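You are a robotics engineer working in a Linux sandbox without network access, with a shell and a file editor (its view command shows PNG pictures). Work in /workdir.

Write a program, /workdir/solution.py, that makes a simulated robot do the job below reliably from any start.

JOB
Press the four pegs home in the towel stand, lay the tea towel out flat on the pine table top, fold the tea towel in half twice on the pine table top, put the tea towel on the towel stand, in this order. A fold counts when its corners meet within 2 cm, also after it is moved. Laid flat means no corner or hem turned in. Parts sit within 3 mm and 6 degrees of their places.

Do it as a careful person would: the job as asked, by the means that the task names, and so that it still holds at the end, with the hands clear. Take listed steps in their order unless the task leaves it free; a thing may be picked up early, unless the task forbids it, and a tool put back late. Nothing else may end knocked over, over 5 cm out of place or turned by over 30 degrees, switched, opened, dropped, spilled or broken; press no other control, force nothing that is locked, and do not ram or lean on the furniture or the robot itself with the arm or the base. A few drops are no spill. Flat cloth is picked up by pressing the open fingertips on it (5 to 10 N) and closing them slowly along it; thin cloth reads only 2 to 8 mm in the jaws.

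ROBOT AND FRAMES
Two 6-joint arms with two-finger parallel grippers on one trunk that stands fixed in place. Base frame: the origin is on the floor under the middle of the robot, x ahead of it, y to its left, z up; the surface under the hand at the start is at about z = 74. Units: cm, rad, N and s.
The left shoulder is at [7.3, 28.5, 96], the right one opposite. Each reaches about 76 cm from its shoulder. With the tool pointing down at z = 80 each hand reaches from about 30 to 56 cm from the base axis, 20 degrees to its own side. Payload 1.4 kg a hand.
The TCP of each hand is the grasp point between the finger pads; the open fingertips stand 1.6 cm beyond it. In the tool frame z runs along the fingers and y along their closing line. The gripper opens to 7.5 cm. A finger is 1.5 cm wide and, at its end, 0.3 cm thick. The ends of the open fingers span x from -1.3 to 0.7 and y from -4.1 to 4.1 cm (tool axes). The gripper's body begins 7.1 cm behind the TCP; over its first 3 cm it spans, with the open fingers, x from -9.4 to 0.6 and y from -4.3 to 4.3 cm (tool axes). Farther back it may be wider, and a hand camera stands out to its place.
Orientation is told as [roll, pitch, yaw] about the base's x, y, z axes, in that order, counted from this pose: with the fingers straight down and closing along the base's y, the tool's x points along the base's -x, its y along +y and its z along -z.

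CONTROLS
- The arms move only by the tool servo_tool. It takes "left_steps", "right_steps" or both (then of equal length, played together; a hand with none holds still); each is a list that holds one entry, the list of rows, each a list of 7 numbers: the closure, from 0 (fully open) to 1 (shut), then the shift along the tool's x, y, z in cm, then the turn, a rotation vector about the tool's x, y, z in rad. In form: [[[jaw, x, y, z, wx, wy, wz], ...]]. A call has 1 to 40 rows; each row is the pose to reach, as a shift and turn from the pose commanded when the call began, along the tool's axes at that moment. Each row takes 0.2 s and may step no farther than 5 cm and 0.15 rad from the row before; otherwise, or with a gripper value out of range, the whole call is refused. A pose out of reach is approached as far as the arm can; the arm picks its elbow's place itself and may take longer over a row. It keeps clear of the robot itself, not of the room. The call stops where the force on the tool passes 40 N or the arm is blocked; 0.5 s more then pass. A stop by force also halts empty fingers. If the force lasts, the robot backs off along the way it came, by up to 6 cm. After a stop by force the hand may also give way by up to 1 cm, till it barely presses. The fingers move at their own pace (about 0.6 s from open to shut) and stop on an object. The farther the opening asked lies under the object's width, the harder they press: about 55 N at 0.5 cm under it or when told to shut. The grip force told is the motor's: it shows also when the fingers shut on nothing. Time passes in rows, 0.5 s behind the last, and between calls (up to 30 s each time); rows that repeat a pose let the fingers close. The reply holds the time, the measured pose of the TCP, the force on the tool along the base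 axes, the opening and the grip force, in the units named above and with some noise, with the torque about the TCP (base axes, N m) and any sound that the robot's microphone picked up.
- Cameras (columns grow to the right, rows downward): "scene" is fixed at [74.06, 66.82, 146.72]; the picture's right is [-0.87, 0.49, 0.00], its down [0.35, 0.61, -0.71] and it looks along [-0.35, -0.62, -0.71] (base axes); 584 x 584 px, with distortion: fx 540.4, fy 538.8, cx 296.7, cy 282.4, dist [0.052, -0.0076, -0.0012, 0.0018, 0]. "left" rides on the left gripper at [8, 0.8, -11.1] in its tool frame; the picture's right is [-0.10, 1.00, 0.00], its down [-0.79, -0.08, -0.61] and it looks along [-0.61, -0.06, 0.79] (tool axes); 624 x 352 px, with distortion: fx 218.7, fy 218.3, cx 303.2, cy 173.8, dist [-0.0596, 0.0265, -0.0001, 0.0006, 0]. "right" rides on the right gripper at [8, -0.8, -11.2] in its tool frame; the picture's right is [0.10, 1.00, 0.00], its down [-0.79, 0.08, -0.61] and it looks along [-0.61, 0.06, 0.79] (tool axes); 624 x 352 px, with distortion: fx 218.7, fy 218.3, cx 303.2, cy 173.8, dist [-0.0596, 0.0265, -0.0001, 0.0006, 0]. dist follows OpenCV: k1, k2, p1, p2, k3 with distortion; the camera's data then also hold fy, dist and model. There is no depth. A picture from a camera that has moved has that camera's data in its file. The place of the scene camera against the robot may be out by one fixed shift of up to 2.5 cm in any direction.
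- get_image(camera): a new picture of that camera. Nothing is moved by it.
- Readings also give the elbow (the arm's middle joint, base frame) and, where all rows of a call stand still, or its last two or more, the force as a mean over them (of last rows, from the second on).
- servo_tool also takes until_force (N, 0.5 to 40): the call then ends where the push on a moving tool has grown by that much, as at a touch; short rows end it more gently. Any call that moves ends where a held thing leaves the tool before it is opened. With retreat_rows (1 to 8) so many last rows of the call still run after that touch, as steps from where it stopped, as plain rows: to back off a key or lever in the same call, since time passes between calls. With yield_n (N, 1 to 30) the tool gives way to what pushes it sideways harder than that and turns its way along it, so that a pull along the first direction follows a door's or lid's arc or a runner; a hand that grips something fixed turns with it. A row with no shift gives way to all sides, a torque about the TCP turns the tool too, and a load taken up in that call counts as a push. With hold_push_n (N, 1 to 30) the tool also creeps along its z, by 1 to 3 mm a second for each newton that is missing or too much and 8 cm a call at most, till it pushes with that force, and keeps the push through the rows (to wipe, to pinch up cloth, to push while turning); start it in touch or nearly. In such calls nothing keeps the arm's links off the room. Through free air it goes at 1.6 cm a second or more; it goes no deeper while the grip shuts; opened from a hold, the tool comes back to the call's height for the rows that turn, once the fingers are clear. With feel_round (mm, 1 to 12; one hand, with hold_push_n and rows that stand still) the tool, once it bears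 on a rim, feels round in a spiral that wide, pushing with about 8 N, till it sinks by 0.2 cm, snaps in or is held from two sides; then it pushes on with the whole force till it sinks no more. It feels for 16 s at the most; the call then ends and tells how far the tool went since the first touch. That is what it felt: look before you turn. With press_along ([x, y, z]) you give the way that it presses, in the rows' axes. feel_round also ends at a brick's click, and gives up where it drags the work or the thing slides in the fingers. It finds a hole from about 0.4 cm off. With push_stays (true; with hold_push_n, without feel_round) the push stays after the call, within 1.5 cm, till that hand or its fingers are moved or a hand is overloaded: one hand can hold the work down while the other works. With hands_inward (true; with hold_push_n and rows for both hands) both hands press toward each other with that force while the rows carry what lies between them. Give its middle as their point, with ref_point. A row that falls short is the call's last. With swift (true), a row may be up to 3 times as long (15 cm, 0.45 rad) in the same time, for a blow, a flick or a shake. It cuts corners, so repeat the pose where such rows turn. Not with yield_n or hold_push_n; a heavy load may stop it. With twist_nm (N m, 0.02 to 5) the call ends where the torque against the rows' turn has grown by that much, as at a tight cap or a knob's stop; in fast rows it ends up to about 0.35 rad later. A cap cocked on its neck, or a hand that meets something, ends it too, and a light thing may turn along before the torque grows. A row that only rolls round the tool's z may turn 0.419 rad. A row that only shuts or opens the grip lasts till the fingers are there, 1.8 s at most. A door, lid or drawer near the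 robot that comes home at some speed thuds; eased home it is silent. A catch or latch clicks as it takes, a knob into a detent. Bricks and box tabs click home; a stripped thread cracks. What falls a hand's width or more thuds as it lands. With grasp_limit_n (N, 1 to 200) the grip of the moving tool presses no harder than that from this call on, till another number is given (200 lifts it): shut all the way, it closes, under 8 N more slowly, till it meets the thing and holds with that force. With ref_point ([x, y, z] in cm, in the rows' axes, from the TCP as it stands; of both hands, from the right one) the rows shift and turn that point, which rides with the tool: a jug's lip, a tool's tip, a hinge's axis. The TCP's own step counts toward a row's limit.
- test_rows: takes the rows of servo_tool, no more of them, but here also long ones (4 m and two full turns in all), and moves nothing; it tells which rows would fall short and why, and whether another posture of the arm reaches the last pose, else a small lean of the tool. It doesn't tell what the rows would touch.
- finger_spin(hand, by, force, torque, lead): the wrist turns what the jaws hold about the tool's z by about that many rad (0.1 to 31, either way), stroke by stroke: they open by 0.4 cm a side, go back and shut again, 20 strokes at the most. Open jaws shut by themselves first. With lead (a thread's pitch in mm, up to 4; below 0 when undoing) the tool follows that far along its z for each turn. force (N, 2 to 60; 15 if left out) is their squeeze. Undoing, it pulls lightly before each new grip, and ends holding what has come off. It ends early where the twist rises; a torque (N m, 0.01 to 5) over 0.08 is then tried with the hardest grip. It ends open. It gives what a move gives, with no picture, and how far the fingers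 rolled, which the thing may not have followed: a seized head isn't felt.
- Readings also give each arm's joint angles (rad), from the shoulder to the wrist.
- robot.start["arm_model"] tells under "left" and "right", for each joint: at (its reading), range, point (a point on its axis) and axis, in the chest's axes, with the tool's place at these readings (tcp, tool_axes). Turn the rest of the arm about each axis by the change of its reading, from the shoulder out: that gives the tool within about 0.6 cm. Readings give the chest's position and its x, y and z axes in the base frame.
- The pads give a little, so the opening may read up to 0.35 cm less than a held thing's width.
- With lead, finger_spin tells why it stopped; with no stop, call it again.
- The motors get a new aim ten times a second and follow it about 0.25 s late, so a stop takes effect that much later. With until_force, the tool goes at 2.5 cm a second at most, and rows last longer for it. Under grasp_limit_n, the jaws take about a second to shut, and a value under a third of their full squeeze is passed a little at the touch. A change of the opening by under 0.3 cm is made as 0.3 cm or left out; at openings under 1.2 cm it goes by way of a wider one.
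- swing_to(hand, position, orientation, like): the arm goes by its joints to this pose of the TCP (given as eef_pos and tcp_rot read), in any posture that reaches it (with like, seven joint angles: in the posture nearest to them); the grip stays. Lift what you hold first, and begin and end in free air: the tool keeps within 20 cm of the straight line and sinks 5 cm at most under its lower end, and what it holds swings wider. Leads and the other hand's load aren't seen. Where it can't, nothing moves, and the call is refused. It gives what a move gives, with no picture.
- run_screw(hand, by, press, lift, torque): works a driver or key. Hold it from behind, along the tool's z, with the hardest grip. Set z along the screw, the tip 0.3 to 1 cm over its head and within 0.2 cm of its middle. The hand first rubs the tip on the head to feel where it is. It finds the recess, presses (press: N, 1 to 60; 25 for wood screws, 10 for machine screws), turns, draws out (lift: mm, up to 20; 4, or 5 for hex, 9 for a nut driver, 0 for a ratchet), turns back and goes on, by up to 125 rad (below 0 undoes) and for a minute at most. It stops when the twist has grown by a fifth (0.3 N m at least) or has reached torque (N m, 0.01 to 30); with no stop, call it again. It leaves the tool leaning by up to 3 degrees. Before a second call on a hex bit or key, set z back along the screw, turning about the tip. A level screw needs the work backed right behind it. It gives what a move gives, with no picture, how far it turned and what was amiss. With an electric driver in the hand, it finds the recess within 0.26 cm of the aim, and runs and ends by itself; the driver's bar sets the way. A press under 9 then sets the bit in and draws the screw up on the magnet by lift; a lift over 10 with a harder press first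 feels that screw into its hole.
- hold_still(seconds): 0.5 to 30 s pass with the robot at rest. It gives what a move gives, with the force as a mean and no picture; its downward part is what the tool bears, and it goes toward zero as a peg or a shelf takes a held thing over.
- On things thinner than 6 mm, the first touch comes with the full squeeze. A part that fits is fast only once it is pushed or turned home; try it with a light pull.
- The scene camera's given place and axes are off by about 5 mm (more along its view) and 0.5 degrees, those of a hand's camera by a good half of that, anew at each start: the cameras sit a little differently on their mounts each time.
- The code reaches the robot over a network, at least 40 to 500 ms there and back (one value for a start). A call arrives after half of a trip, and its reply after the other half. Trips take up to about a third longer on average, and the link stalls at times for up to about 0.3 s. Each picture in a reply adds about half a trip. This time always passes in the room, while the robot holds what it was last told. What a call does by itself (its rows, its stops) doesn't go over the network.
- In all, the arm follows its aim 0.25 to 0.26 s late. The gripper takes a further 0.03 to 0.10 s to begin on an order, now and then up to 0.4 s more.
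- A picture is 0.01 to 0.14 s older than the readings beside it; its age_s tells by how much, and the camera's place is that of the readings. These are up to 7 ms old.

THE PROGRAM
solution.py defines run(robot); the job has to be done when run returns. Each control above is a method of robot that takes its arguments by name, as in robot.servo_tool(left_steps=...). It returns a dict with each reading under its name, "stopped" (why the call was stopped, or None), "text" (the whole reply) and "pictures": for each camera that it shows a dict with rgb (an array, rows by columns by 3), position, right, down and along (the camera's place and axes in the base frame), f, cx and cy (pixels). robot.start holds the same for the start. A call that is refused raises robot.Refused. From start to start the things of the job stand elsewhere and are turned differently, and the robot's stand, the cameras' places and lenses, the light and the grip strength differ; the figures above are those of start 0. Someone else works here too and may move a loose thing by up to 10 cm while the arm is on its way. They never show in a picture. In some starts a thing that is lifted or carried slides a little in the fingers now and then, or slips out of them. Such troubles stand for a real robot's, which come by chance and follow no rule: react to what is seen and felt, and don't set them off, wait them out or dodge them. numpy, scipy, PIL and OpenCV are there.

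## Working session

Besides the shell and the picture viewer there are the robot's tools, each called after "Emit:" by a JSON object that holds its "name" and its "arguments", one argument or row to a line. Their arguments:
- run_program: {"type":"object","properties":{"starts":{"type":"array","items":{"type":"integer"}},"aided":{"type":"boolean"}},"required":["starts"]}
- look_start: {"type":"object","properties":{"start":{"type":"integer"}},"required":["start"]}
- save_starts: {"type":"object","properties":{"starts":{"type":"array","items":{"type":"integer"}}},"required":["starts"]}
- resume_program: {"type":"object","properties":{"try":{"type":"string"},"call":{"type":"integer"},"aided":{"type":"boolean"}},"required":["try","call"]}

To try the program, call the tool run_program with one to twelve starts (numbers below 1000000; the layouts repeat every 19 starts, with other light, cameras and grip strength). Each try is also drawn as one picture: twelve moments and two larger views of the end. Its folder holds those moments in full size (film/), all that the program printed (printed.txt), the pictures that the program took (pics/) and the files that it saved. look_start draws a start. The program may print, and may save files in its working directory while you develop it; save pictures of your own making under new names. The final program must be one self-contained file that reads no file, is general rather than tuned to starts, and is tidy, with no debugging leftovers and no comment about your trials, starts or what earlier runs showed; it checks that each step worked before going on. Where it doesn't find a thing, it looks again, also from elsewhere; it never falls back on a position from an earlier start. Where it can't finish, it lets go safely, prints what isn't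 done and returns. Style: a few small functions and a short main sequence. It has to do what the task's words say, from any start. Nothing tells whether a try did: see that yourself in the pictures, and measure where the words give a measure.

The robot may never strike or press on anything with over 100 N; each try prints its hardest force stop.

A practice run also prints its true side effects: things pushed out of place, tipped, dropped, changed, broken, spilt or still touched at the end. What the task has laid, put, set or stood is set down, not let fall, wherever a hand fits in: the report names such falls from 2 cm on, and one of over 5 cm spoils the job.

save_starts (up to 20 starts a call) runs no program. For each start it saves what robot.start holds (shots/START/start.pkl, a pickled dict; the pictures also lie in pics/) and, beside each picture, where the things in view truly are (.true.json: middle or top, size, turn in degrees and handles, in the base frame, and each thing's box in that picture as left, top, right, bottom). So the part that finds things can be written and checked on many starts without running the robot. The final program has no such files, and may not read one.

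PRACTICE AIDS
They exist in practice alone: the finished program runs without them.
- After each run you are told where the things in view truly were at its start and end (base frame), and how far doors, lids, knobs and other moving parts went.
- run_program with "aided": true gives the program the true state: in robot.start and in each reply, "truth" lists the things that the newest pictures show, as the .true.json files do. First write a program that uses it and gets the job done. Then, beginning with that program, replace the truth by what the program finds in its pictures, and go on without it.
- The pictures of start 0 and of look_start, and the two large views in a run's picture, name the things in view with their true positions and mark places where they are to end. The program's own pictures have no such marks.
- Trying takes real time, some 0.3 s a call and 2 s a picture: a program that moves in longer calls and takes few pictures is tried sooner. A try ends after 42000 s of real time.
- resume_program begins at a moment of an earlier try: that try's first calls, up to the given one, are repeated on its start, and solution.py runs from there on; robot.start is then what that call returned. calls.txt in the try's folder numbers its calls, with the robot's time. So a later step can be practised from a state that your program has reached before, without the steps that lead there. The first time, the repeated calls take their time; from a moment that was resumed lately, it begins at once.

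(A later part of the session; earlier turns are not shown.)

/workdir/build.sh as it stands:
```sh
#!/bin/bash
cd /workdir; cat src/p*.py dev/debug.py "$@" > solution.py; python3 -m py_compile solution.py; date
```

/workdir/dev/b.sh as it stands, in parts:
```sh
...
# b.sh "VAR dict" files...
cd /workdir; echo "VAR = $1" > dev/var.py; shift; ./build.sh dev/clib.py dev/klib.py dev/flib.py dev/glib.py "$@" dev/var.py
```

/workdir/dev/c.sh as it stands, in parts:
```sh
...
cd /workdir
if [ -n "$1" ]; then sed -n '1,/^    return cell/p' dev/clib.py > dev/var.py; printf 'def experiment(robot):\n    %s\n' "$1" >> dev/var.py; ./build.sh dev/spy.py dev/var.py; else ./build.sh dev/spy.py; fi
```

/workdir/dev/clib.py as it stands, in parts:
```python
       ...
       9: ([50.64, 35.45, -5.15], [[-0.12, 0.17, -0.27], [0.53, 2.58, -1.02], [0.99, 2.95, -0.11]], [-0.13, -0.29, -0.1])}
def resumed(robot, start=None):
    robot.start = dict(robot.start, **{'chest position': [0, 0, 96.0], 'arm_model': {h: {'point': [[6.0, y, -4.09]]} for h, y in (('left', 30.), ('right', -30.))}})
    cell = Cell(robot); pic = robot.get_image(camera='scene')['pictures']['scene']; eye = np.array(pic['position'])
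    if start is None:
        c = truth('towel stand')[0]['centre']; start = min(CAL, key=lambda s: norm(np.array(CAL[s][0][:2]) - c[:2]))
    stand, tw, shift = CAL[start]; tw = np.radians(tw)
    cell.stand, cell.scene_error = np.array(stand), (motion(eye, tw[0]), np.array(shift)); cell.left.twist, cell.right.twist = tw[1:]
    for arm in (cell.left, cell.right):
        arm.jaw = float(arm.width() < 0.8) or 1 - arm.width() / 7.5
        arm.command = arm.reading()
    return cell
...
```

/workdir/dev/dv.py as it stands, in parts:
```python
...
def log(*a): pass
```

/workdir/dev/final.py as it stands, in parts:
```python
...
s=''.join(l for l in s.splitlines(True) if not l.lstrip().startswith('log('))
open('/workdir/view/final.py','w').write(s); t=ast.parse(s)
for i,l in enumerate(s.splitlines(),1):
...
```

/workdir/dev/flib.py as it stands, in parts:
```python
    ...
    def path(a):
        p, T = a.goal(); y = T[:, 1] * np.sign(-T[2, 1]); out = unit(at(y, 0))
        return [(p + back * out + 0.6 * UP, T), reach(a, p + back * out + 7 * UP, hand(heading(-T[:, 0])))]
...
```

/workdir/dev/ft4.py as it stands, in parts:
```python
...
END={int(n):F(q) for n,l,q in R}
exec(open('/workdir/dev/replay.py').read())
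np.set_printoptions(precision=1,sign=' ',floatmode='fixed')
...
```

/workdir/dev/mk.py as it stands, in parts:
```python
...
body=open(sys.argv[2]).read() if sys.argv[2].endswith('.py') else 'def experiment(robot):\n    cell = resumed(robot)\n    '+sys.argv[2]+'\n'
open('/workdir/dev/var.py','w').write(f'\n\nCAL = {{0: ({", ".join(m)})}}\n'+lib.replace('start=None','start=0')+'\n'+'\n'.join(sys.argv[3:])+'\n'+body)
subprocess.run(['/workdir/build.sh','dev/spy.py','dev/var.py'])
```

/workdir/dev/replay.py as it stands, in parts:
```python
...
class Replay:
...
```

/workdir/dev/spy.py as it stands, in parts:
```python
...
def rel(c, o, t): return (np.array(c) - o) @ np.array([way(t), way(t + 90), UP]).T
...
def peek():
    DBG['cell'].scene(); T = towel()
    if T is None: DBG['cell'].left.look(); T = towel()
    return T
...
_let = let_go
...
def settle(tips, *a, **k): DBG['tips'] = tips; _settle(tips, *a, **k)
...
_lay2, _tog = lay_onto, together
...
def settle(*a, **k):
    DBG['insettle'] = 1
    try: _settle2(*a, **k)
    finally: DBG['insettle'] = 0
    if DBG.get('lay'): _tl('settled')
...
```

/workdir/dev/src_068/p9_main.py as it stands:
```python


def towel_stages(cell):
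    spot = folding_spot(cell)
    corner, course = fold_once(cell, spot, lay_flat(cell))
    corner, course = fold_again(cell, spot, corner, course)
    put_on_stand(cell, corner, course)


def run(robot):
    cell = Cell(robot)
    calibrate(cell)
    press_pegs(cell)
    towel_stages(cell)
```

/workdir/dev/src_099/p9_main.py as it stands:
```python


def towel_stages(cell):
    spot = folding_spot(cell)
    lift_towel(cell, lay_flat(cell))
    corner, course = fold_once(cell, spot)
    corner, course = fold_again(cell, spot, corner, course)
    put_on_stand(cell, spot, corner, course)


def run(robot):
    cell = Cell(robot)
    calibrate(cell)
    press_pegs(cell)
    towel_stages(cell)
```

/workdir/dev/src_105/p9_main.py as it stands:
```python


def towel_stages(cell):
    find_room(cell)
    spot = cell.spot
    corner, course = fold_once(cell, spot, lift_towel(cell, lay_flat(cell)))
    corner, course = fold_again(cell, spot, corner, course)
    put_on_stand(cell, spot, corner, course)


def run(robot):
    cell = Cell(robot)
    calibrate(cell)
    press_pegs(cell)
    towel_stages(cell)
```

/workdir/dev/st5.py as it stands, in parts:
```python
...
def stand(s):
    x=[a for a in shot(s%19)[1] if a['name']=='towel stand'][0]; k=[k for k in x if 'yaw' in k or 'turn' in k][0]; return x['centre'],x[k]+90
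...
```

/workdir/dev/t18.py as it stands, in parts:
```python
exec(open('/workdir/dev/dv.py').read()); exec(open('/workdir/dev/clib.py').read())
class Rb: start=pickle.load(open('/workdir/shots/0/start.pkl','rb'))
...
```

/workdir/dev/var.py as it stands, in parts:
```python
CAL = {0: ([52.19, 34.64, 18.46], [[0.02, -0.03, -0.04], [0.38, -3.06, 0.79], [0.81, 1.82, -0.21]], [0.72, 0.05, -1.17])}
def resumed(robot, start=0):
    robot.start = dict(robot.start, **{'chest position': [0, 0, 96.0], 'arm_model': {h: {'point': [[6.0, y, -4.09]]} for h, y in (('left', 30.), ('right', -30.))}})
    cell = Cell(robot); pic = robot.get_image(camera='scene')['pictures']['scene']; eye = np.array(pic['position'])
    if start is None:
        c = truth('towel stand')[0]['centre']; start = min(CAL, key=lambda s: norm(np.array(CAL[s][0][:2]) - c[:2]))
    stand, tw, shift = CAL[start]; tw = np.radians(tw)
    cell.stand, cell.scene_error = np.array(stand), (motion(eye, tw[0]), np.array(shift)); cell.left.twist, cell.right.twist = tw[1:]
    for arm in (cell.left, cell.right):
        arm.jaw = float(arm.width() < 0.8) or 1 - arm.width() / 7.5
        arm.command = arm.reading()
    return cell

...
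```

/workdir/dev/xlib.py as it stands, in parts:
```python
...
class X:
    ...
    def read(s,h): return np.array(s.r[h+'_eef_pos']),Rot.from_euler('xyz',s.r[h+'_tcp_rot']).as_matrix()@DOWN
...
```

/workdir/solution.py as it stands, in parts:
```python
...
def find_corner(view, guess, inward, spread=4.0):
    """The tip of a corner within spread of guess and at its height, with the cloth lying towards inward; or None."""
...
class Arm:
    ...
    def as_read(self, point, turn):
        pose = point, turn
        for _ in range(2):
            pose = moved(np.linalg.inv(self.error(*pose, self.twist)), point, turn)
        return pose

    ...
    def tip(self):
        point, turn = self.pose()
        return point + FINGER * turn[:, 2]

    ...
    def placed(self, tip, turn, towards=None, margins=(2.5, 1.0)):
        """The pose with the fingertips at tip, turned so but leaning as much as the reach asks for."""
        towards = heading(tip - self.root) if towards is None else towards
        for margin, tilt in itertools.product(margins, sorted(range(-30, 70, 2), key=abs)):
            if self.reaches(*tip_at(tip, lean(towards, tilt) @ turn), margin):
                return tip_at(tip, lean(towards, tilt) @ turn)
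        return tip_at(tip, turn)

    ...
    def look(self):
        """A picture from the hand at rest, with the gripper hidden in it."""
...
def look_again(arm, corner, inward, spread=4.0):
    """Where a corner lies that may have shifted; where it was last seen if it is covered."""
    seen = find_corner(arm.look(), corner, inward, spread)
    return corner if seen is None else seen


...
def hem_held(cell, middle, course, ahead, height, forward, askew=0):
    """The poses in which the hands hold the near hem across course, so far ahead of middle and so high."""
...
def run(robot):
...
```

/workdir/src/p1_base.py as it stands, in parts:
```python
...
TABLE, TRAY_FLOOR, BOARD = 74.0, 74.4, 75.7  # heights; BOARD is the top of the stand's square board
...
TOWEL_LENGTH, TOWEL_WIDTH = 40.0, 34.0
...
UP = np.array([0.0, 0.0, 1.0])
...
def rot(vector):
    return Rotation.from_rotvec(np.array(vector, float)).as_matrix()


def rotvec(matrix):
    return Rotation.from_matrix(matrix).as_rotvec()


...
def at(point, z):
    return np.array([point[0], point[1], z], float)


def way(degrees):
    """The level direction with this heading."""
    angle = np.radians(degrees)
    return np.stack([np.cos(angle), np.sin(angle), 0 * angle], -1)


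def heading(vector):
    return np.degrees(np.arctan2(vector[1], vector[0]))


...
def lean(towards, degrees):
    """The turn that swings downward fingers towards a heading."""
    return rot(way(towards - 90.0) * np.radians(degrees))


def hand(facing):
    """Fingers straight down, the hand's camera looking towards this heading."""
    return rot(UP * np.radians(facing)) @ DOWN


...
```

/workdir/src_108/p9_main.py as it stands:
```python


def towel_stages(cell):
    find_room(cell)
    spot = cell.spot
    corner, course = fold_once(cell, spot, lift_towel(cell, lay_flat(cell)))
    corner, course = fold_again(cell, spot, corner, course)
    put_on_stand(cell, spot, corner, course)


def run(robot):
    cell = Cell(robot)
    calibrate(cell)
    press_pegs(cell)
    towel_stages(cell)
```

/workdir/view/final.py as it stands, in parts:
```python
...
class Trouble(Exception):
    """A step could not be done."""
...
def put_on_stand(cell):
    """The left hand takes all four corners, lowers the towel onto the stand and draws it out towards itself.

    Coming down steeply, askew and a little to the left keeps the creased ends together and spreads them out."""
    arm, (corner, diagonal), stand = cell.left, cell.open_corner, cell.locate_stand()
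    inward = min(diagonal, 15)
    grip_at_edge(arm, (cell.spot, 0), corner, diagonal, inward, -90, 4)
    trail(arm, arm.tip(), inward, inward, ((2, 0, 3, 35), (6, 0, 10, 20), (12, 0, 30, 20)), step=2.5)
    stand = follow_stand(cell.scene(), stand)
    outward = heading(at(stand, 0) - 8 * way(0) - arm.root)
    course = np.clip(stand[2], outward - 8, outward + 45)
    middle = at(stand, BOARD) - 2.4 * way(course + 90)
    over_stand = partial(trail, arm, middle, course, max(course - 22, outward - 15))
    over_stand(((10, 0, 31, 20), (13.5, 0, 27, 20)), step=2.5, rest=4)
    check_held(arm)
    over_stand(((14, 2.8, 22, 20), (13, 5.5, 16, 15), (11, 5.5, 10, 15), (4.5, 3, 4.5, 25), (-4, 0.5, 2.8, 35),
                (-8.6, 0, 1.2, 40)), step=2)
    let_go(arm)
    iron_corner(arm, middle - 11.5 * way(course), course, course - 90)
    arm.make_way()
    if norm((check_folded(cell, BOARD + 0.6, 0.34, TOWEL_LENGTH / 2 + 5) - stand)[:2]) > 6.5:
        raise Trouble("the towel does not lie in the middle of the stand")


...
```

```bash
cd /workdir; ls dev/x_*; cat dev/replay.py
```

```text
dev/x_e.py
dev/x_f2.py
dev/x_f3.py
dev/x_g.py
dev/x_h.py
dev/x_l2.py
dev/x_l3.py
dev/x_lay.py
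dev/x_t.py
# offline: corrected views of a final run (needs shots/START)
exec(open('/workdir/dev/dv.py').read())
class Replay:
    def __init__(s,r):
        s.r=r; s.start=pickle.load(open(f'/workdir/shots/{r.split("start")[1]}/start.pkl','rb'))
        s.files=[f for f in sorted(glob.glob(f'/workdir/runs/{r}/pics/*.png')) if '/000_' not in f]
        s.cell=cell=Cell(s); stand=find_stand(s.view(s.files[0])); S=[]
        for f in s.files[1:5]:
            v=s.view(f); a=s.arm; S.append((1+(a is cell.right),partial(a.error,*a.reading()),v,sight_holes(v,stand)))
        v=s.view(s.files[5]); S.insert(0,(0,partial(motion,v.eye),v,sight_holes(v,stand)))
        stand,tw,shift,cost=solve_mounts(stand,S); cell.stand,cell.scene_error=stand,(motion(v.eye,tw[0]),shift); cell.left.twist,cell.right.twist=tw[1:]; s.cost=cost
    def view(s,f):
        if isinstance(f,int): f=glob.glob(f'/workdir/runs/{s.r}/pics/{f:03d}_*.png')[0]
        p=json.load(open(f[:-3]+'json')); p['rgb']=cv2.imread(f)[...,::-1].copy(); s.p=p; side=f.split('_')[-1][:-4]
        if side=='scene': return s.cell.scene()
        a=s.arm=getattr(s.cell,side); a.state=s.start; P,R=a.reading(); v0,v=View(s.start['pictures'][side]),View(p)
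        D=v.axes.T@v0.axes; R1=D@R; P1=v.eye+D@(P-v0.eye)
        s.st=dict(s.start); s.st[side+'_eef_pos']=P1; s.st[side+'_tcp_rot']=Rotation.from_matrix(R1@DOWN).as_euler('xyz'); s.st[side+'_gripper_width']=s.__dict__.get('w',0.)
        return a.look()
    def hold_still(s,**k): return s.st
    def get_image(s,camera): return dict(pictures={camera:s.p})
```

```bash
cd /workdir; cat > dev/x_r.py <<'EOF'
def experiment(robot):
    cell = resumed(robot); left, right = cell.left, cell.right
    left.jaw = right.jaw = 1.0
    spot = at([29.5, -7.5], TABLE); aim = spot + 0.8 * (spot - at(S0['D1'], TABLE)); course = 70 + 0.7 * (70 - S0['c1'])
    for arm, pose in hem_held(cell, aim + TOWEL_WIDTH / 2 * way(course - 90), course, 13.7, 11.5, -3, 14).items():
        log('resync', arm.pose()[0] - pose[0]); arm.command = arm.as_read(*pose)
    near = find_corner(left.look(), spot, 25, 7); far = find_corner(right.look(), near + 34 * way(-20), 115, 7)
    def state(tag):
        c = np.array(peek()['own_corners']); t = heading(c[2] - c[3]) + 90
        log(tag, 'course', t, 'D', c[3], 'C', c[2], 'A', rel(c[0], c[3], t), 'B', rel(c[1], c[2], t), 'L', rel(left.tip(), c[3], t), 'R', rel(right.tip(), c[2], t)); return t, c
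    t0, c0 = state('begin')
    course = heading(far - near) + 90; mid = (near + far) / 2
    was = ((left.tip() + right.tip()) / 2 - mid) @ way(course + 90); log('side was', was)
    def held(ahead, height, skew, side, *a):
        return hem_held(cell, mid + (was if side is None else side) * way(course + 90), course - skew, ahead, height, *a)
    for k, leg in enumerate(V['roll']):
        _tog(*(held(*p) for p in leg), step=2); t1, c1 = state('leg%d' % k)
    if not V['roll']: t1, c1 = t0, c0
    near, far = look_again(left, near, course - 45), look_again(right, far, course + 45)
    grips = {right: (1.85 * way(60), 60), left: (1.8 * way(-4), -28)}
    course, tips = heading(far - near) + 90, {}
    for arm, corner, diagonal in ((right, far + 1.0 * way(course - 90) - 0.4 * way(course), course + 45), (left, near + 0.3 * way(course + 90) + V.get('A', 2.95) * way(course), course - 45)):
        depth, w = grips[arm]
        tips[arm] = (corner + rot(np.radians(diagonal - w) * UP) @ depth + 0.3 * way(diagonal), lean(diagonal, 31) @ hand(diagonal - 92))
    def places(l, r=None): return {arm: at(tips[arm][0], TABLE + p[1]) + p[0] * way(course) for arm, p in ((left, l), (right, r or l))}
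    def poses(*a): return {arm: arm.placed(p, tips[arm][1], margins=[2.3, 1.0]) for arm, p in places(*a).items()}
    base = ((7, 7), (3.4, 3.8), (1.4, 2))
    for l, r in zip(V.get('L', base), V.get('R', base)):
        _tog(poses(l, r), step=1.5, rest=0); state('path')
    _tog(poses((0.5, 1.7)), step=1.5); settle(places((0, 1.8)), steps=5); state('down'); _let(right, left); t2, c = state('free')
    rim = rel(peek()['corners'], c[3], t2)[:, :2]
    print(V['name'], 'turn %.1f %.1f' % (t1 - t0, t2 - t1), 'drag D %.1f C %.1f' % ((c[3] - c1[3]) @ way(t1), (c[2] - c1[2]) @ way(t1)), 'AD', rel(c[0], c[3], t2), 'BC', rel(c[1], c[2], t2), 'crease', np.sort(rim[:, 0])[-2:])
EOF
cat > dev/mk4.sh <<'EOF'
#!/bin/bash
cd /workdir
python3 - "$@" <<'PY'
import sys,subprocess,os,pickle
A=sys.argv[1:]; f=f'/workdir/view/cal_{A[0]}.txt'
if not os.path.exists(f):
    exec(open('/workdir/dev/replay.py').read()); R=Replay(A[0]); c=R.cell
    tw=[np.degrees(rotvec(c.scene_error[0][:3,:3])).tolist(),np.degrees(c.left.twist).tolist(),np.degrees(c.right.twist).tolist()]
    open(f,'w').write(repr((c.stand.tolist(),tw,np.array(c.scene_error[1]).tolist())))
lib=open('/workdir/dev/clib.py').read(); lib=lib[lib.index('def resumed'):lib.index('    return cell')+16]
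S0={'175_start379':dict(D1=[32.1,-6.6],c1=71.8),'175_start377':dict(D1=[32.7,-6.7],c1=73.0),'175_start371':dict(D1=[29.5,-7.5],c1=70)}[A[0]]
open('/workdir/dev/var.py','w').write(f'\n\nCAL = {{0: {open(f).read()}}}\n'+lib.replace('start=None','start=0')+f'\nS0={S0}\nV=dict({A[1]})\n'+open('/workdir/dev/x_r.py').read())
subprocess.run(['/workdir/build.sh','dev/spy.py','dev/var.py'])
PY
EOF
chmod +x dev/mk4.sh; dev/mk4.sh 175_start379 "name='base', roll=[[(23,18.2,4,.5,35)],[(13.9,11.5,4,.5,-3,14)]]"; cat view/cal_175_start379.txt; grep -n "def motion" -A6 src/p1_base.py
```

```text
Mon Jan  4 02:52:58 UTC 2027
64:def motion(pivot, vector):
65-    """The turn by a rotation vector about pivot, as a 4 x 4 matrix."""
66-    matrix = np.eye(4)
67-    matrix[:3, :3] = rot(vector)
68-    matrix[:3, 3] = pivot - matrix[:3, :3] @ pivot
69-    return matrix
70-cat: view/cal_175_start379.txt: No such file or directory
```

Emit:
{"name": "resume_program", "arguments": {
  "try": "175_start379",
  "call": 413,
  "aided": true
}}

```text
start 379: the program crashed; ended at 606 s after 0 calls; force stops 0; side effects: tea towel is still touched; picture: runs/177_start379/film.png
truly, at the start (base frame, cm): towel stand middle [51.1, 36.0, 74.8], turned -68.0 degrees; pine peg middle [37.5, -20.9, 77.4], turned -89.0 degrees; pine peg middle [37.6, -26.1, 77.4], turned -89.0 degrees; pine peg middle [37.7, -31.3, 77.4], turned -89.0 degrees; pine peg middle [37.8, -36.5, 77.4], turned -89.0 degrees; tea towel middle [58.4, -30.1, 75.2], its own corners [[44.1, -16.2, 74.1], [46.0, -40.5, 74.1], [71.2, -42.8, 74.1], [70.9, -19.5, 74.1]], 48% lying open; pine table top top [69.5, 40.0, 74.0], turned -90.0 degrees; towel stand top [51.1, 36.0, 75.7], turned -68.0 degrees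; peg tray middle [37.7, -28.7, 74.6], turned -89.0 degrees
truly, at the end (base frame, cm): towel stand middle [50.9, 36.0, 74.8], turned -68.0 degrees; pine peg middle [66.9, 29.3, 77.6], turned -22.0 degrees; pine peg middle [57.6, 51.9, 77.5], turned 6.0 degrees; pine peg middle [35.0, 42.7, 77.5], turned 20.0 degrees; pine peg middle [44.3, 20.1, 77.5], turned -7.0 degrees; tea towel middle [49.4, -2.9, 76.1], its own corners [[35.6, 3.3, 87.4], [60.0, -7.2, 86.9], [61.2, -20.4, 74.1], [29.6, -7.8, 74.1]], 55% lying open; pine table top top [69.5, 40.0, 74.0], turned -90.0 degrees; towel stand top [50.9, 36.0, 75.7], turned -68.0 degrees; peg tray middle [37.7, -28.7, 74.6], turned -89.0 degrees
Traceback (most recent call last):
  File "solution.py", line 1612, in <module>
    _run = run
           ^^^
NameError: name 'run' is not defined
```

```bash
cd /workdir; cat dev/dv.py; wc -l src/*; ls -la src; tail -5 src/p9_main.py; head -c 600 dev/var.py
```

```text
import sys,glob,pickle,time
for f in sorted(glob.glob('/workdir/src/p*.py')): exec(compile(open(f).read(),f,'exec'))
np.set_printoptions(precision=2,suppress=True,linewidth=200)
def tile(view,outs,label='',size=200,pad=25):
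    uv=np.concatenate([view.project(o) for o in outs]); c=(uv.min(0)+uv.max(0))/2; r=max((uv.max(0)-uv.min(0)).max()/2+pad,20); k=size/(2*r)
    M=np.array([[k,0,size/2-k*c[0]],[0,k,size/2-k*c[1]]]); im=cv2.warpAffine(view.rgb.astype(np.uint8),M,(size,size),flags=cv2.INTER_CUBIC)
    for p in uv: cv2.circle(im,tuple(np.round((M@np.r_[p,1])*16).astype(int).tolist()),12,(0,255,0),-1,cv2.LINE_AA,4)
    cv2.putText(im,label,(3,13),0,0.42,(0,90,255),1,cv2.LINE_AA); return im
def show(T,n=6,name='a'):
    T=list(T)
    while len(T)%n: T.append(T[0]*0)
    cv2.imwrite(f'/workdir/view/{name}.png',np.vstack([np.hstack(T[i:i+n]) for i in range(0,len(T),n)])[...,::-1])
import json
def shot(s):
    d=pickle.load(open(f'/workdir/shots/{s}/start.pkl','rb')); t=json.load(open(f'/workdir/shots/{s}/pics/000_scene.true.json'))['things']; return d,t
LAST={}
def note(v,o,m,x): LAST.update(v=v,o=o,m=m,x=x)
def rundir(r): return sorted(glob.glob('/workdir/runs/'+r+'*'))[-1] if '_' not in r else '/workdir/runs/'+r
def saved(r,n):
    f=glob.glob(f'{rundir(r)}/v{n:03d}_*.pkl')[0]; v=View.__new__(View); v.__dict__.update(pickle.load(open(f,'rb'))); v.rgb=v.rgb.astype(np.float32); v.name=f.split('/')[-1][1:-4]; return v
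def tile2(v,uvs,label,size,box=None,pad=20):
    uv=np.concatenate(uvs) if uvs else np.zeros((0,2))
    if box is None: c=(uv.min(0)+uv.max(0))/2; r=max((uv.max(0)-uv.min(0)).max()/2+pad,20)
    else: c=np.array(box[:2]); r=box[2]
    k=size/(2*r); M=np.array([[k,0,size/2-k*c[0]],[0,k,size/2-k*c[1]]]); im=cv2.warpAffine(v.rgb.astype(np.uint8),M,(size,size),flags=cv2.INTER_CUBIC)
    for p in uv: cv2.circle(im,tuple(np.round((M@np.r_[p,1])*16).astype(int).tolist()),10,(0,255,0),-1,cv2.LINE_AA,4)
    cv2.putText(im,label,(3,13),0,0.42,(0,90,255),1,cv2.LINE_AA); return im
_fit = fit
def fit(view, outline, *a, **k):
    r = _fit(view, outline, *a, **k); note(view, outline(r[0][None])[0], r[1], r[0]); return r
def log(*a): pass
   93 src/p1_base.py
  106 src/p2_view.py
  159 src/p3_find.py
  108 src/p4_cloth.py
  224 src/p5_arm.py
   91 src/p6_cell.py
  237 src/p7_pegs.py
  555 src/p8_towel.py
    0 src/p9_main.py
 1573 total
total 104
drwxr-xr-x  2 agent agent  4096 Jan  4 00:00 .
drwxr-xr-x 25 agent agent  4096 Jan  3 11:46 ..
-rw-r--r--  1 agent agent  2762 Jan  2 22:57 p1_base.py
-rw-r--r--  1 agent agent  4622 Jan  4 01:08 p2_view.py
-rw-r--r--  1 agent agent  8271 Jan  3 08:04 p3_find.py
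-rw-r--r--  1 agent agent  5880 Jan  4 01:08 p4_cloth.py
-rw-r--r--  1 agent agent 11274 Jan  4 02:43 p5_arm.py
-rw-r--r--  1 agent agent  4747 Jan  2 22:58 p6_cell.py
-rw-r--r--  1 agent agent 10565 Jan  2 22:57 p7_pegs.py
-rw-r--r--  1 agent agent 27930 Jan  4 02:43 p8_towel.py
-rw-r--r--  1 agent agent   322 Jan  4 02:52 p9_main.py
([51.215051660830774, 36.25641925950992, 22.54745431507394], [[-0.0903301973124958, -0.07734562819894908, -0.18388776928425124], [0.5345287906248051, 0.22470295562496986, 0.9083798688353997], [0.9559925613236661, -0.22120000370524498, -6.7647006773190785]], [-0.1747797683029811, -0.1637695239456754, -1.1951703449228173])

CAL = {0: ([51.215051660830774, 36.25641925950992, 22.54745431507394], [[-0.0903301973124958, -0.07734562819894908, -0.18388776928425124], [0.5345287906248051, 0.22470295562496986, 0.9083798688353997], [0.9559925613236661, -0.22120000370524498, -6.7647006773190785]], [-0.1747797683029811, -0.1637695239456754, -1.1951703449228173])}
def resumed(robot, start=0):
    robot.start = dict(robot.start, **{'chest position': [0, 0, 96.0], 'arm_model': {h: {'point': [[6.0, y, -4.09]]} for h, y in (('left', 30.), ('right', -30.))}})
    cell = Cell(robot); pic = robot.get_image(camera='scene')['picture
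```

```bash
cd /workdir; cp src/p9_main.py view/cal_175_start379.txt; ls -la view/final*.py; python3 - <<'EOF'
s=open('/workdir/view/final.py').read()
k='        raise Trouble("the towel does not lie in the middle of the stand")\n'
t=s[s.index(k)+len(k):]
open('/workdir/src/p9_main.py','w').write(t); print(t, len(t.splitlines()))
EOF
sed -i "s/f=f'\/workdir\/view\/cal_/CF=f'\/workdir\/view\/cal_/; s/os.path.exists(f)/os.path.exists(CF)/; s/open(f,'w')/open(CF,'w')/; s/open(f).read()/open(CF).read()/" dev/mk4.sh; cat dev/mk4.sh
cp view/final.py view/final_prev.py; python3 dev/final.py; diff view/final.py view/final_prev.py | head -80; rm -rf src_bak28; cp -r src src_bak28
dev/mk4.sh 175_start379 "name='base', roll=[[(23,18.2,4,.5,35)],[(13.9,11.5,4,.5,-3,14)]]"; cd /tmp && python3 -c "
import runpy; g=runpy.run_path('/workdir/solution.py'); print('ok', g['V'])"
```

```text
-rw-r--r-- 1 agent agent 76209 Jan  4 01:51 view/final.py
-rw-r--r-- 1 agent agent 73597 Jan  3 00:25 view/final_127.py
-rw-r--r-- 1 agent agent 75276 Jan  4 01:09 view/final_170.py
-rw-r--r-- 1 agent agent 75863 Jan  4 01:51 view/final_172.py


# ---------------------------------------------------------------- the job

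def put_towel_down(cell):
    """Trails what the hands hold of the towel down on the table."""
    arms = [arm for arm in (cell.left, cell.right) if holds_cloth(arm)]
    if arms and norm(arms[0].tip() - arms[-1].tip()) > 24:
        shake_out(cell)
    elif arms:
        middle = np.mean([arm.tip() for arm in arms], axis=0)
        path = ([at(RELAY + 12 * way(0), middle[2]), RELAY + [4, 0, 3]] if middle[2] > TABLE + 8
                else [at(middle, TABLE + 2.5) + 4 * unit(at(RELAY - middle, 0))])
        move({arm: [arm.placed(arm.tip() - middle + place, arm.goal()[1]) for place in path] for arm in arms}, step=2)


def raise_hand(arm):
    """Opens the hand unless it holds a peg, and takes it up, from under the table's edge by way of a step back."""
    if not holds_peg(arm):
        arm.grip(min(arm.jaw, 0.5))
    tip, turn = arm.tip(), arm.pose()[1]
    tip = tip - 4 * (tip[2] < TABLE - 0.5) * unit(at(turn[:, 2], 0))
    arm.move(tip_at(tip, turn), arm.placed(at(tip, max(tip[2], TABLE + 13)), turn), step=2)


def stand_back(cell):
    """Puts down what the hands hold and takes them out of the way, as far as that can be done."""
    steps = [partial(put_towel_down, cell)]
    for step in (raise_hand, stand_peg, Arm.make_way, cell.park):
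        steps += [partial(step, cell.right), partial(step, cell.left)]
    for step in steps:
        with contextlib.suppress(Trouble, cell.robot.Refused):
            step()


def run(robot):
    cell = Cell(robot)
    to_do = [("press the four pegs home", [calibrate, press_pegs]),
             ("lay the towel out flat", [find_room, lay_flat]),
             ("fold it in half", [fold_once]),
             ("fold it in half again", [fold_again]),
             ("put it on the stand", [put_on_stand])]
    try:
        while to_do:
            for step in to_do[0][1]:
                step(cell)
            to_do.pop(0)
    except (Trouble, robot.Refused) as trouble:
        stand_back(cell)
        print(f"Stopped because {trouble}. Not done: {'; '.join(name for name, _ in to_do)}.")
 50
#!/bin/bash
cd /workdir
python3 - "$@" <<'PY'
import sys,subprocess,os,pickle
A=sys.argv[1:]; CF=f'/workdir/view/cal_{A[0]}.txt'
if not os.path.exists(CF):
    exec(open('/workdir/dev/replay.py').read()); R=Replay(A[0]); c=R.cell
    tw=[np.degrees(rotvec(c.scene_error[0][:3,:3])).tolist(),np.degrees(c.left.twist).tolist(),np.degrees(c.right.twist).tolist()]
    open(CF,'w').write(repr((c.stand.tolist(),tw,np.array(c.scene_error[1]).tolist())))
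lib=open('/workdir/dev/clib.py').read(); lib=lib[lib.index('def resumed'):lib.index('    return cell')+16]
S0={'175_start379':dict(D1=[32.1,-6.6],c1=71.8),'175_start377':dict(D1=[32.7,-6.7],c1=73.0),'175_start371':dict(D1=[29.5,-7.5],c1=70)}[A[0]]
open('/workdir/dev/var.py','w').write(f'\n\nCAL = {{0: {open(CF).read()}}}\n'+lib.replace('start=None','start=0')+f'\nS0={S0}\nV=dict({A[1]})\n'+open('/workdir/dev/x_r.py').read())
subprocess.run(['/workdir/build.sh','dev/spy.py','dev/var.py'])
PY
big find_miss 30
big shake_out 26
1599 lines ['log(']
608,609c608,612
<     def gripper_parts(self, point, turn):
<         """The corners of the gripper's body and fingers at this pose."""
---
>     def look(self):
>         """A picture from the hand at rest, with the gripper hidden in it."""
>         self.state = self.robot.hold_still(seconds=0.5)
>         view = View(self.robot.get_image(camera=self.side)["pictures"][self.side])
>         point, turn = self.reading()
616,631c619,621
<         return [point + np.array(list(part)) @ turn.T for part in parts]
< 
<     def hide_in(self, view):
<         """Marks what the gripper, its camera and the wrist cover in another camera's view."""
<         point, turn = self.pose()
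<         wrist = np.array(list(itertools.product((-9, 11), (-4, 4), (-10, -22))))
<         for part in *self.gripper_parts(point, turn), point + wrist @ turn.T:
<             view.hide(part)
< 
<     def look(self):
<         """A picture from the hand at rest, with the gripper hidden in it."""
<         self.state = self.robot.hold_still(seconds=0.5)
<         view = View(self.robot.get_image(camera=self.side)["pictures"][self.side])
<         for part in self.gripper_parts(*self.reading()):
<             view.hide(part)
<         self.view = view.corrected(self.error(*self.reading(), self.twist))
---
>         for part in parts:
>             view.hide(point + np.array(list(part)) @ turn.T)
>         self.view = view.corrected(self.error(point, turn, self.twist))
1249,1250d1238
<     cell.left.hide_in(views[0])
<     cell.right.hide_in(views[0])
1265c1253
<     (corners, area), most = find_towel([cell.scene()], z) or (None, 0), share * TOWEL_WIDTH * TOWEL_LENGTH
---
>     (corners, area), most = locate_towel(cell, z), share * TOWEL_WIDTH * TOWEL_LENGTH
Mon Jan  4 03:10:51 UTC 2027
ok {'name': 'base', 'roll': [[(23, 18.2, 4, 0.5, 35)], [(13.9, 11.5, 4, 0.5, -3, 14)]]}
```

Emit:
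{"name": "resume_program", "arguments": {
  "try": "175_start379",
  "call": 413,
  "aided": true
}}

```text
start 379: the program ran to its end; ended at 641 s after 33 calls; force stops 0; side effects: none; picture: runs/178_start379/film.png
truly, at the start (base frame, cm): towel stand middle [51.1, 36.0, 74.8], turned -68.0 degrees; pine peg middle [37.5, -20.9, 77.4], turned -89.0 degrees; pine peg middle [37.6, -26.1, 77.4], turned -89.0 degrees; pine peg middle [37.7, -31.3, 77.4], turned -89.0 degrees; pine peg middle [37.8, -36.5, 77.4], turned -89.0 degrees; tea towel middle [58.4, -30.1, 75.2], its own corners [[44.1, -16.2, 74.1], [46.0, -40.5, 74.1], [71.2, -42.8, 74.1], [70.9, -19.5, 74.1]], 48% lying open; pine table top top [69.5, 40.0, 74.0], turned -90.0 degrees; towel stand top [51.1, 36.0, 75.7], turned -68.0 degrees; peg tray middle [37.7, -28.7, 74.6], turned -89.0 degrees
truly, at the end (base frame, cm): towel stand middle [50.9, 36.0, 74.8], turned -68.0 degrees; pine peg middle [66.9, 29.3, 77.6], turned -22.0 degrees; pine peg middle [57.6, 51.9, 77.5], turned 6.0 degrees; pine peg middle [35.0, 42.7, 77.5], turned 20.0 degrees; pine peg middle [44.3, 20.1, 77.5], turned -7.0 degrees; tea towel middle [50.1, -6.0, 74.2], its own corners [[31.0, -6.1, 74.7], [60.8, -21.3, 74.9], [60.9, -22.5, 74.1], [30.4, -7.4, 74.1]], 54% lying open; pine table top top [69.5, 40.0, 74.0], turned -90.0 degrees; towel stand top [50.9, 36.0, 75.7], turned -68.0 degrees; peg tray middle [37.7, -28.7, 74.6], turned -89.0 degrees
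base turn -2.5 -2.1 drag D -0.0 C -1.3 AD [1.43 0.04 0.6 ] BC [1.03 0.62 0.8 ] crease [19.81 19.94]
real s 77
```

```bash
cd /workdir; cat $(ls -d runs/*_start379 | tail -1)/log.txt | cut -c1-200
```

```text
   0.0 c1 p0 resync [-0.48, 0.17, 0.02]
   0.0 c1 p0 resync [-0.27, 0.1, -0.06]
 608.4 c6 p3 begin course 68.26 D [29.6, -7.8, 74.1] C [61.2, -20.4, 74.1] A [12.53, -1.46, 13.3] B [11.78, 6.1, 12.8] L [12.48, -0.27, 11.42] R [12.77, 5.06, 11.34]
 608.4 c6 p3 side was 2.02
 611.3 c8 p4 leg0 course 65.78 D [30.0, -7.2, 74.1] C [60.9, -21.1, 74.1] A [23.26, -1.49, 20.0] B [20.87, 4.78, 18.3] L [22.95, -1.68, 17.79] R [22.93, 3.94, 17.67]
 613.6 c10 p5 leg1 course 65.78 D [30.0, -7.2, 74.1] C [60.9, -21.1, 74.1] A [13.89, -2.85, 13.4] B [12.73, 4.85, 12.3] L [13.84, -1.66, 11.46] R [13.79, 3.7, 10.89]
 619.0 c16 p8 path course 65.78 D [30.0, -7.2, 74.1] C [60.9, -21.1, 74.1] A [10.2, -0.02, 8.3] B [6.84, 1.87, 7.9] L [11.18, -0.02, 6.76] R [8.78, 1.45, 6.87]
 620.7 c18 p9 path course 65.47 D [30.0, -7.2, 74.1] C [60.9, -21.3, 74.1] A [6.53, -0.1, 5.4] B [3.42, 1.67, 5.2] L [7.53, -0.03, 3.81] R [5.24, 1.35, 3.97]
 622.1 c20 p10 path course 64.34 D [30.1, -7.1, 74.1] C [60.7, -21.8, 74.1] A [4.47, -0.07, 3.5] B [2.17, 1.71, 3.3] L [5.4, 0.1, 2.03] R [3.94, 1.4, 2.05]
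 626.6 c25 p11 down course 63.66 D [30.3, -7.3, 74.1] C [60.8, -22.4, 74.1] A [3.53, -0.15, 3.2] B [1.3, 1.43, 3.0] L [4.43, -0.01, 1.7] R [3.03, 1.15, 1.65]
 626.6 c25 p11 lag right [1.32, -0.7, 0.0]
 626.6 c25 p11 lag left [0.22, 0.3, 0.0]
 640.3 c32 p12 free course 63.66 D [30.4, -7.4, 74.1] C [60.9, -22.5, 74.1] A [1.43, 0.04, 0.6] B [1.03, 0.62, 0.8] L [42.41, 19.29, 20.34] R [-27.75, 18.5, 20.07]
```

```bash
cd /workdir; dev/mk4.sh 175_start379 "name='keepside', roll=[[(22.5,18.2,0,None,35)],[(13.9,11.5,4,None,-3,14)]]"
```

```text
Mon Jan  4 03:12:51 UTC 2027
```

Emit:
{"name": "resume_program", "arguments": {
  "try": "175_start379",
  "call": 413,
  "aided": true
}}

```text
start 379: the program ran to its end; ended at 642 s after 34 calls; force stops 0; side effects: none; picture: runs/179_start379/film.png
truly, at the start (base frame, cm): towel stand middle [51.1, 36.0, 74.8], turned -68.0 degrees; pine peg middle [37.5, -20.9, 77.4], turned -89.0 degrees; pine peg middle [37.6, -26.1, 77.4], turned -89.0 degrees; pine peg middle [37.7, -31.3, 77.4], turned -89.0 degrees; pine peg middle [37.8, -36.5, 77.4], turned -89.0 degrees; tea towel middle [58.4, -30.1, 75.2], its own corners [[44.1, -16.2, 74.1], [46.0, -40.5, 74.1], [71.2, -42.8, 74.1], [70.9, -19.5, 74.1]], 48% lying open; pine table top top [69.5, 40.0, 74.0], turned -90.0 degrees; towel stand top [51.1, 36.0, 75.7], turned -68.0 degrees; peg tray middle [37.7, -28.7, 74.6], turned -89.0 degrees
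truly, at the end (base frame, cm): towel stand middle [50.9, 36.0, 74.8], turned -68.0 degrees; pine peg middle [66.9, 29.3, 77.6], turned -22.0 degrees; pine peg middle [57.6, 51.9, 77.5], turned 6.0 degrees; pine peg middle [35.0, 42.7, 77.5], turned 20.0 degrees; pine peg middle [44.3, 20.1, 77.5], turned -7.0 degrees; tea towel middle [49.6, -5.7, 74.2], its own corners [[30.7, -6.7, 74.5], [60.9, -20.5, 75.0], [60.8, -21.8, 74.1], [29.9, -7.7, 74.1]], 54% lying open; pine table top top [69.5, 40.0, 74.0], turned -90.0 degrees; towel stand top [50.9, 36.0, 75.7], turned -68.0 degrees; peg tray middle [37.7, -28.7, 74.6], turned -89.0 degrees
keepside turn 0.2 -3.0 drag D 0.2 C -1.6 AD [ 1.24 -0.31  0.4 ] BC [1.22 0.45 0.9 ] crease [19.76 19.77]
real s 68
```

```bash
cd /workdir; cat $(ls -d runs/*_start379 | tail -1)/log.txt | grep course | cut -c15-200; dev/mk4.sh 175_start379 "name='Rhigh', roll=[[(23,18.2,4,.5,35)],[(13.9,11.5,4,.5,-3,14)]], R=((6.5,9.3),(3.2,5.6),(1.4,2.6))"
```

```text
egin course 68.26 D [29.6, -7.8, 74.1] C [61.2, -20.4, 74.1] A [12.53, -1.46, 13.3] B [11.78, 6.1, 12.8] L [12.48, -0.27, 11.42] R [12.77, 5.06, 11.34]
eg0 course 68.42 D [29.6, -7.8, 74.1] C [61.2, -20.3, 74.1] A [22.53, 0.42, 19.9] B [20.73, 6.59, 18.8] L [22.01, 0.26, 17.7] R [22.72, 5.85, 17.97]
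leg1 course 68.48 D [29.6, -7.8, 74.1] C [61.3, -20.3, 74.1] A [14.36, -2.08, 13.4] B [12.17, 5.66, 13.0] L [14.4, -0.91, 11.46] R [13.2, 4.64, 11.53]
path course 68.48 D [29.6, -7.8, 74.1] C [61.3, -20.3, 74.1] A [10.05, -0.12, 8.6] B [6.95, 1.99, 8.0] L [11.09, -0.1, 7.06] R [8.81, 1.54, 6.84]
path course 68.42 D [29.6, -7.8, 74.1] C [61.2, -20.3, 74.1] A [6.63, -0.17, 5.4] B [3.39, 1.77, 5.1] L [7.57, -0.01, 3.84] R [5.14, 1.35, 3.9]
 path course 67.73 D [29.6, -7.8, 74.1] C [61.1, -20.7, 74.1] A [4.61, -0.17, 3.6] B [1.97, 1.78, 3.2] L [5.52, 0.0, 2.06] R [3.66, 1.37, 1.99]
 down course 65.54 D [29.8, -7.7, 74.1] C [60.8, -21.8, 74.1] A [3.53, -0.26, 3.3] B [1.65, 1.19, 3.0] L [4.51, 0.25, 1.8] R [3.35, 0.88, 1.66]
 free course 65.47 D [29.9, -7.7, 74.1] C [60.8, -21.8, 74.1] A [1.24, -0.31, 0.4] B [1.22, 0.45, 0.9] L [43.43, 17.57, 20.31] R [-27.76, 18.95, 20.18]
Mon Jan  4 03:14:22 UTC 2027
```

Emit:
{"name": "resume_program", "arguments": {
  "try": "175_start379",
  "call": 413,
  "aided": true
}}

```text
start 379: the program ran to its end; ended at 641 s after 33 calls; force stops 0; side effects: none; picture: runs/180_start379/film.png
truly, at the start (base frame, cm): towel stand middle [51.1, 36.0, 74.8], turned -68.0 degrees; pine peg middle [37.5, -20.9, 77.4], turned -89.0 degrees; pine peg middle [37.6, -26.1, 77.4], turned -89.0 degrees; pine peg middle [37.7, -31.3, 77.4], turned -89.0 degrees; pine peg middle [37.8, -36.5, 77.4], turned -89.0 degrees; tea towel middle [58.4, -30.1, 75.2], its own corners [[44.1, -16.2, 74.1], [46.0, -40.5, 74.1], [71.2, -42.8, 74.1], [70.9, -19.5, 74.1]], 48% lying open; pine table top top [69.5, 40.0, 74.0], turned -90.0 degrees; towel stand top [51.1, 36.0, 75.7], turned -68.0 degrees; peg tray middle [37.7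, -28.7, 74.6], turned -89.0 degrees
truly, at the end (base frame, cm): towel stand middle [50.9, 36.0, 74.8], turned -68.0 degrees; pine peg middle [66.9, 29.3, 77.6], turned -22.0 degrees; pine peg middle [57.6, 51.9, 77.5], turned 6.0 degrees; pine peg middle [35.0, 42.7, 77.5], turned 20.0 degrees; pine peg middle [44.3, 20.1, 77.5], turned -7.0 degrees; tea towel middle [49.9, -5.7, 74.3], its own corners [[30.9, -6.1, 74.3], [60.7, -21.0, 74.9], [61.0, -21.8, 74.1], [30.2, -7.2, 74.1]], 53% lying open; pine table top top [69.5, 40.0, 74.0], turned -90.0 degrees; towel stand top [50.9, 36.0, 75.7], turned -68.0 degrees; peg tray middle [37.7, -28.7, 74.6], turned -89.0 degrees
Rhigh turn -2.6 -1.0 drag D 0.1 C -0.5 AD [ 1.29 -0.16  0.2 ] BC [0.59 0.61 0.8 ] crease [19.27 19.77]
real s 77
```

```bash
cd /workdir; cat $(ls -d runs/*_start379 | tail -1)/log.txt | grep course | cut -c15-200
```

```text
egin course 68.26 D [29.6, -7.8, 74.1] C [61.2, -20.4, 74.1] A [12.53, -1.46, 13.3] B [11.78, 6.1, 12.8] L [12.48, -0.27, 11.42] R [12.77, 5.06, 11.34]
eg0 course 65.63 D [30.0, -7.2, 74.1] C [60.9, -21.2, 74.1] A [23.26, -1.43, 20.0] B [21.09, 4.83, 18.4] L [23.03, -1.66, 17.82] R [23.11, 3.96, 17.83]
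leg1 course 65.63 D [30.0, -7.2, 74.1] C [60.9, -21.2, 74.1] A [13.77, -2.76, 13.4] B [12.94, 4.88, 12.5] L [13.83, -1.59, 11.45] R [14.05, 3.84, 11.09]
path course 65.63 D [30.0, -7.2, 74.1] C [60.9, -21.2, 74.1] A [10.25, -0.08, 8.3] B [6.43, 2.04, 10.2] L [11.3, -0.03, 6.69] R [8.31, 1.6, 9.05]
path course 65.56 D [30.1, -7.2, 74.1] C [60.9, -21.2, 74.1] A [6.57, -0.2, 5.4] B [3.1, 1.63, 7.0] L [7.54, -0.06, 3.89] R [4.9, 1.29, 5.69]
 path course 65.47 D [30.0, -7.2, 74.1] C [60.9, -21.3, 74.1] A [4.73, -0.26, 3.5] B [1.54, 1.69, 4.1] L [5.64, -0.1, 1.93] R [3.24, 1.4, 2.66]
 down course 64.79 D [30.2, -7.2, 74.1] C [61.0, -21.7, 74.1] A [3.52, -0.44, 3.2] B [0.56, 1.15, 3.1] L [4.49, -0.28, 1.73] R [2.25, 0.92, 1.69]
 free course 64.64 D [30.2, -7.2, 74.1] C [61.0, -21.8, 74.1] A [1.29, -0.16, 0.2] B [0.59, 0.61, 0.8] L [42.66, 18.25, 20.32] R [-28.07, 18.75, 20.13]
```

```bash
cd /workdir; dev/mk4.sh 175_start379 "name='keep+Rhigh', roll=[[(22.5,18.2,0,None,35)],[(13.9,11.5,4,None,-3,14)]], R=((6.5,9.3),(3.2,5.6),(1.4,2.6))"
```

```text
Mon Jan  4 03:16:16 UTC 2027
```

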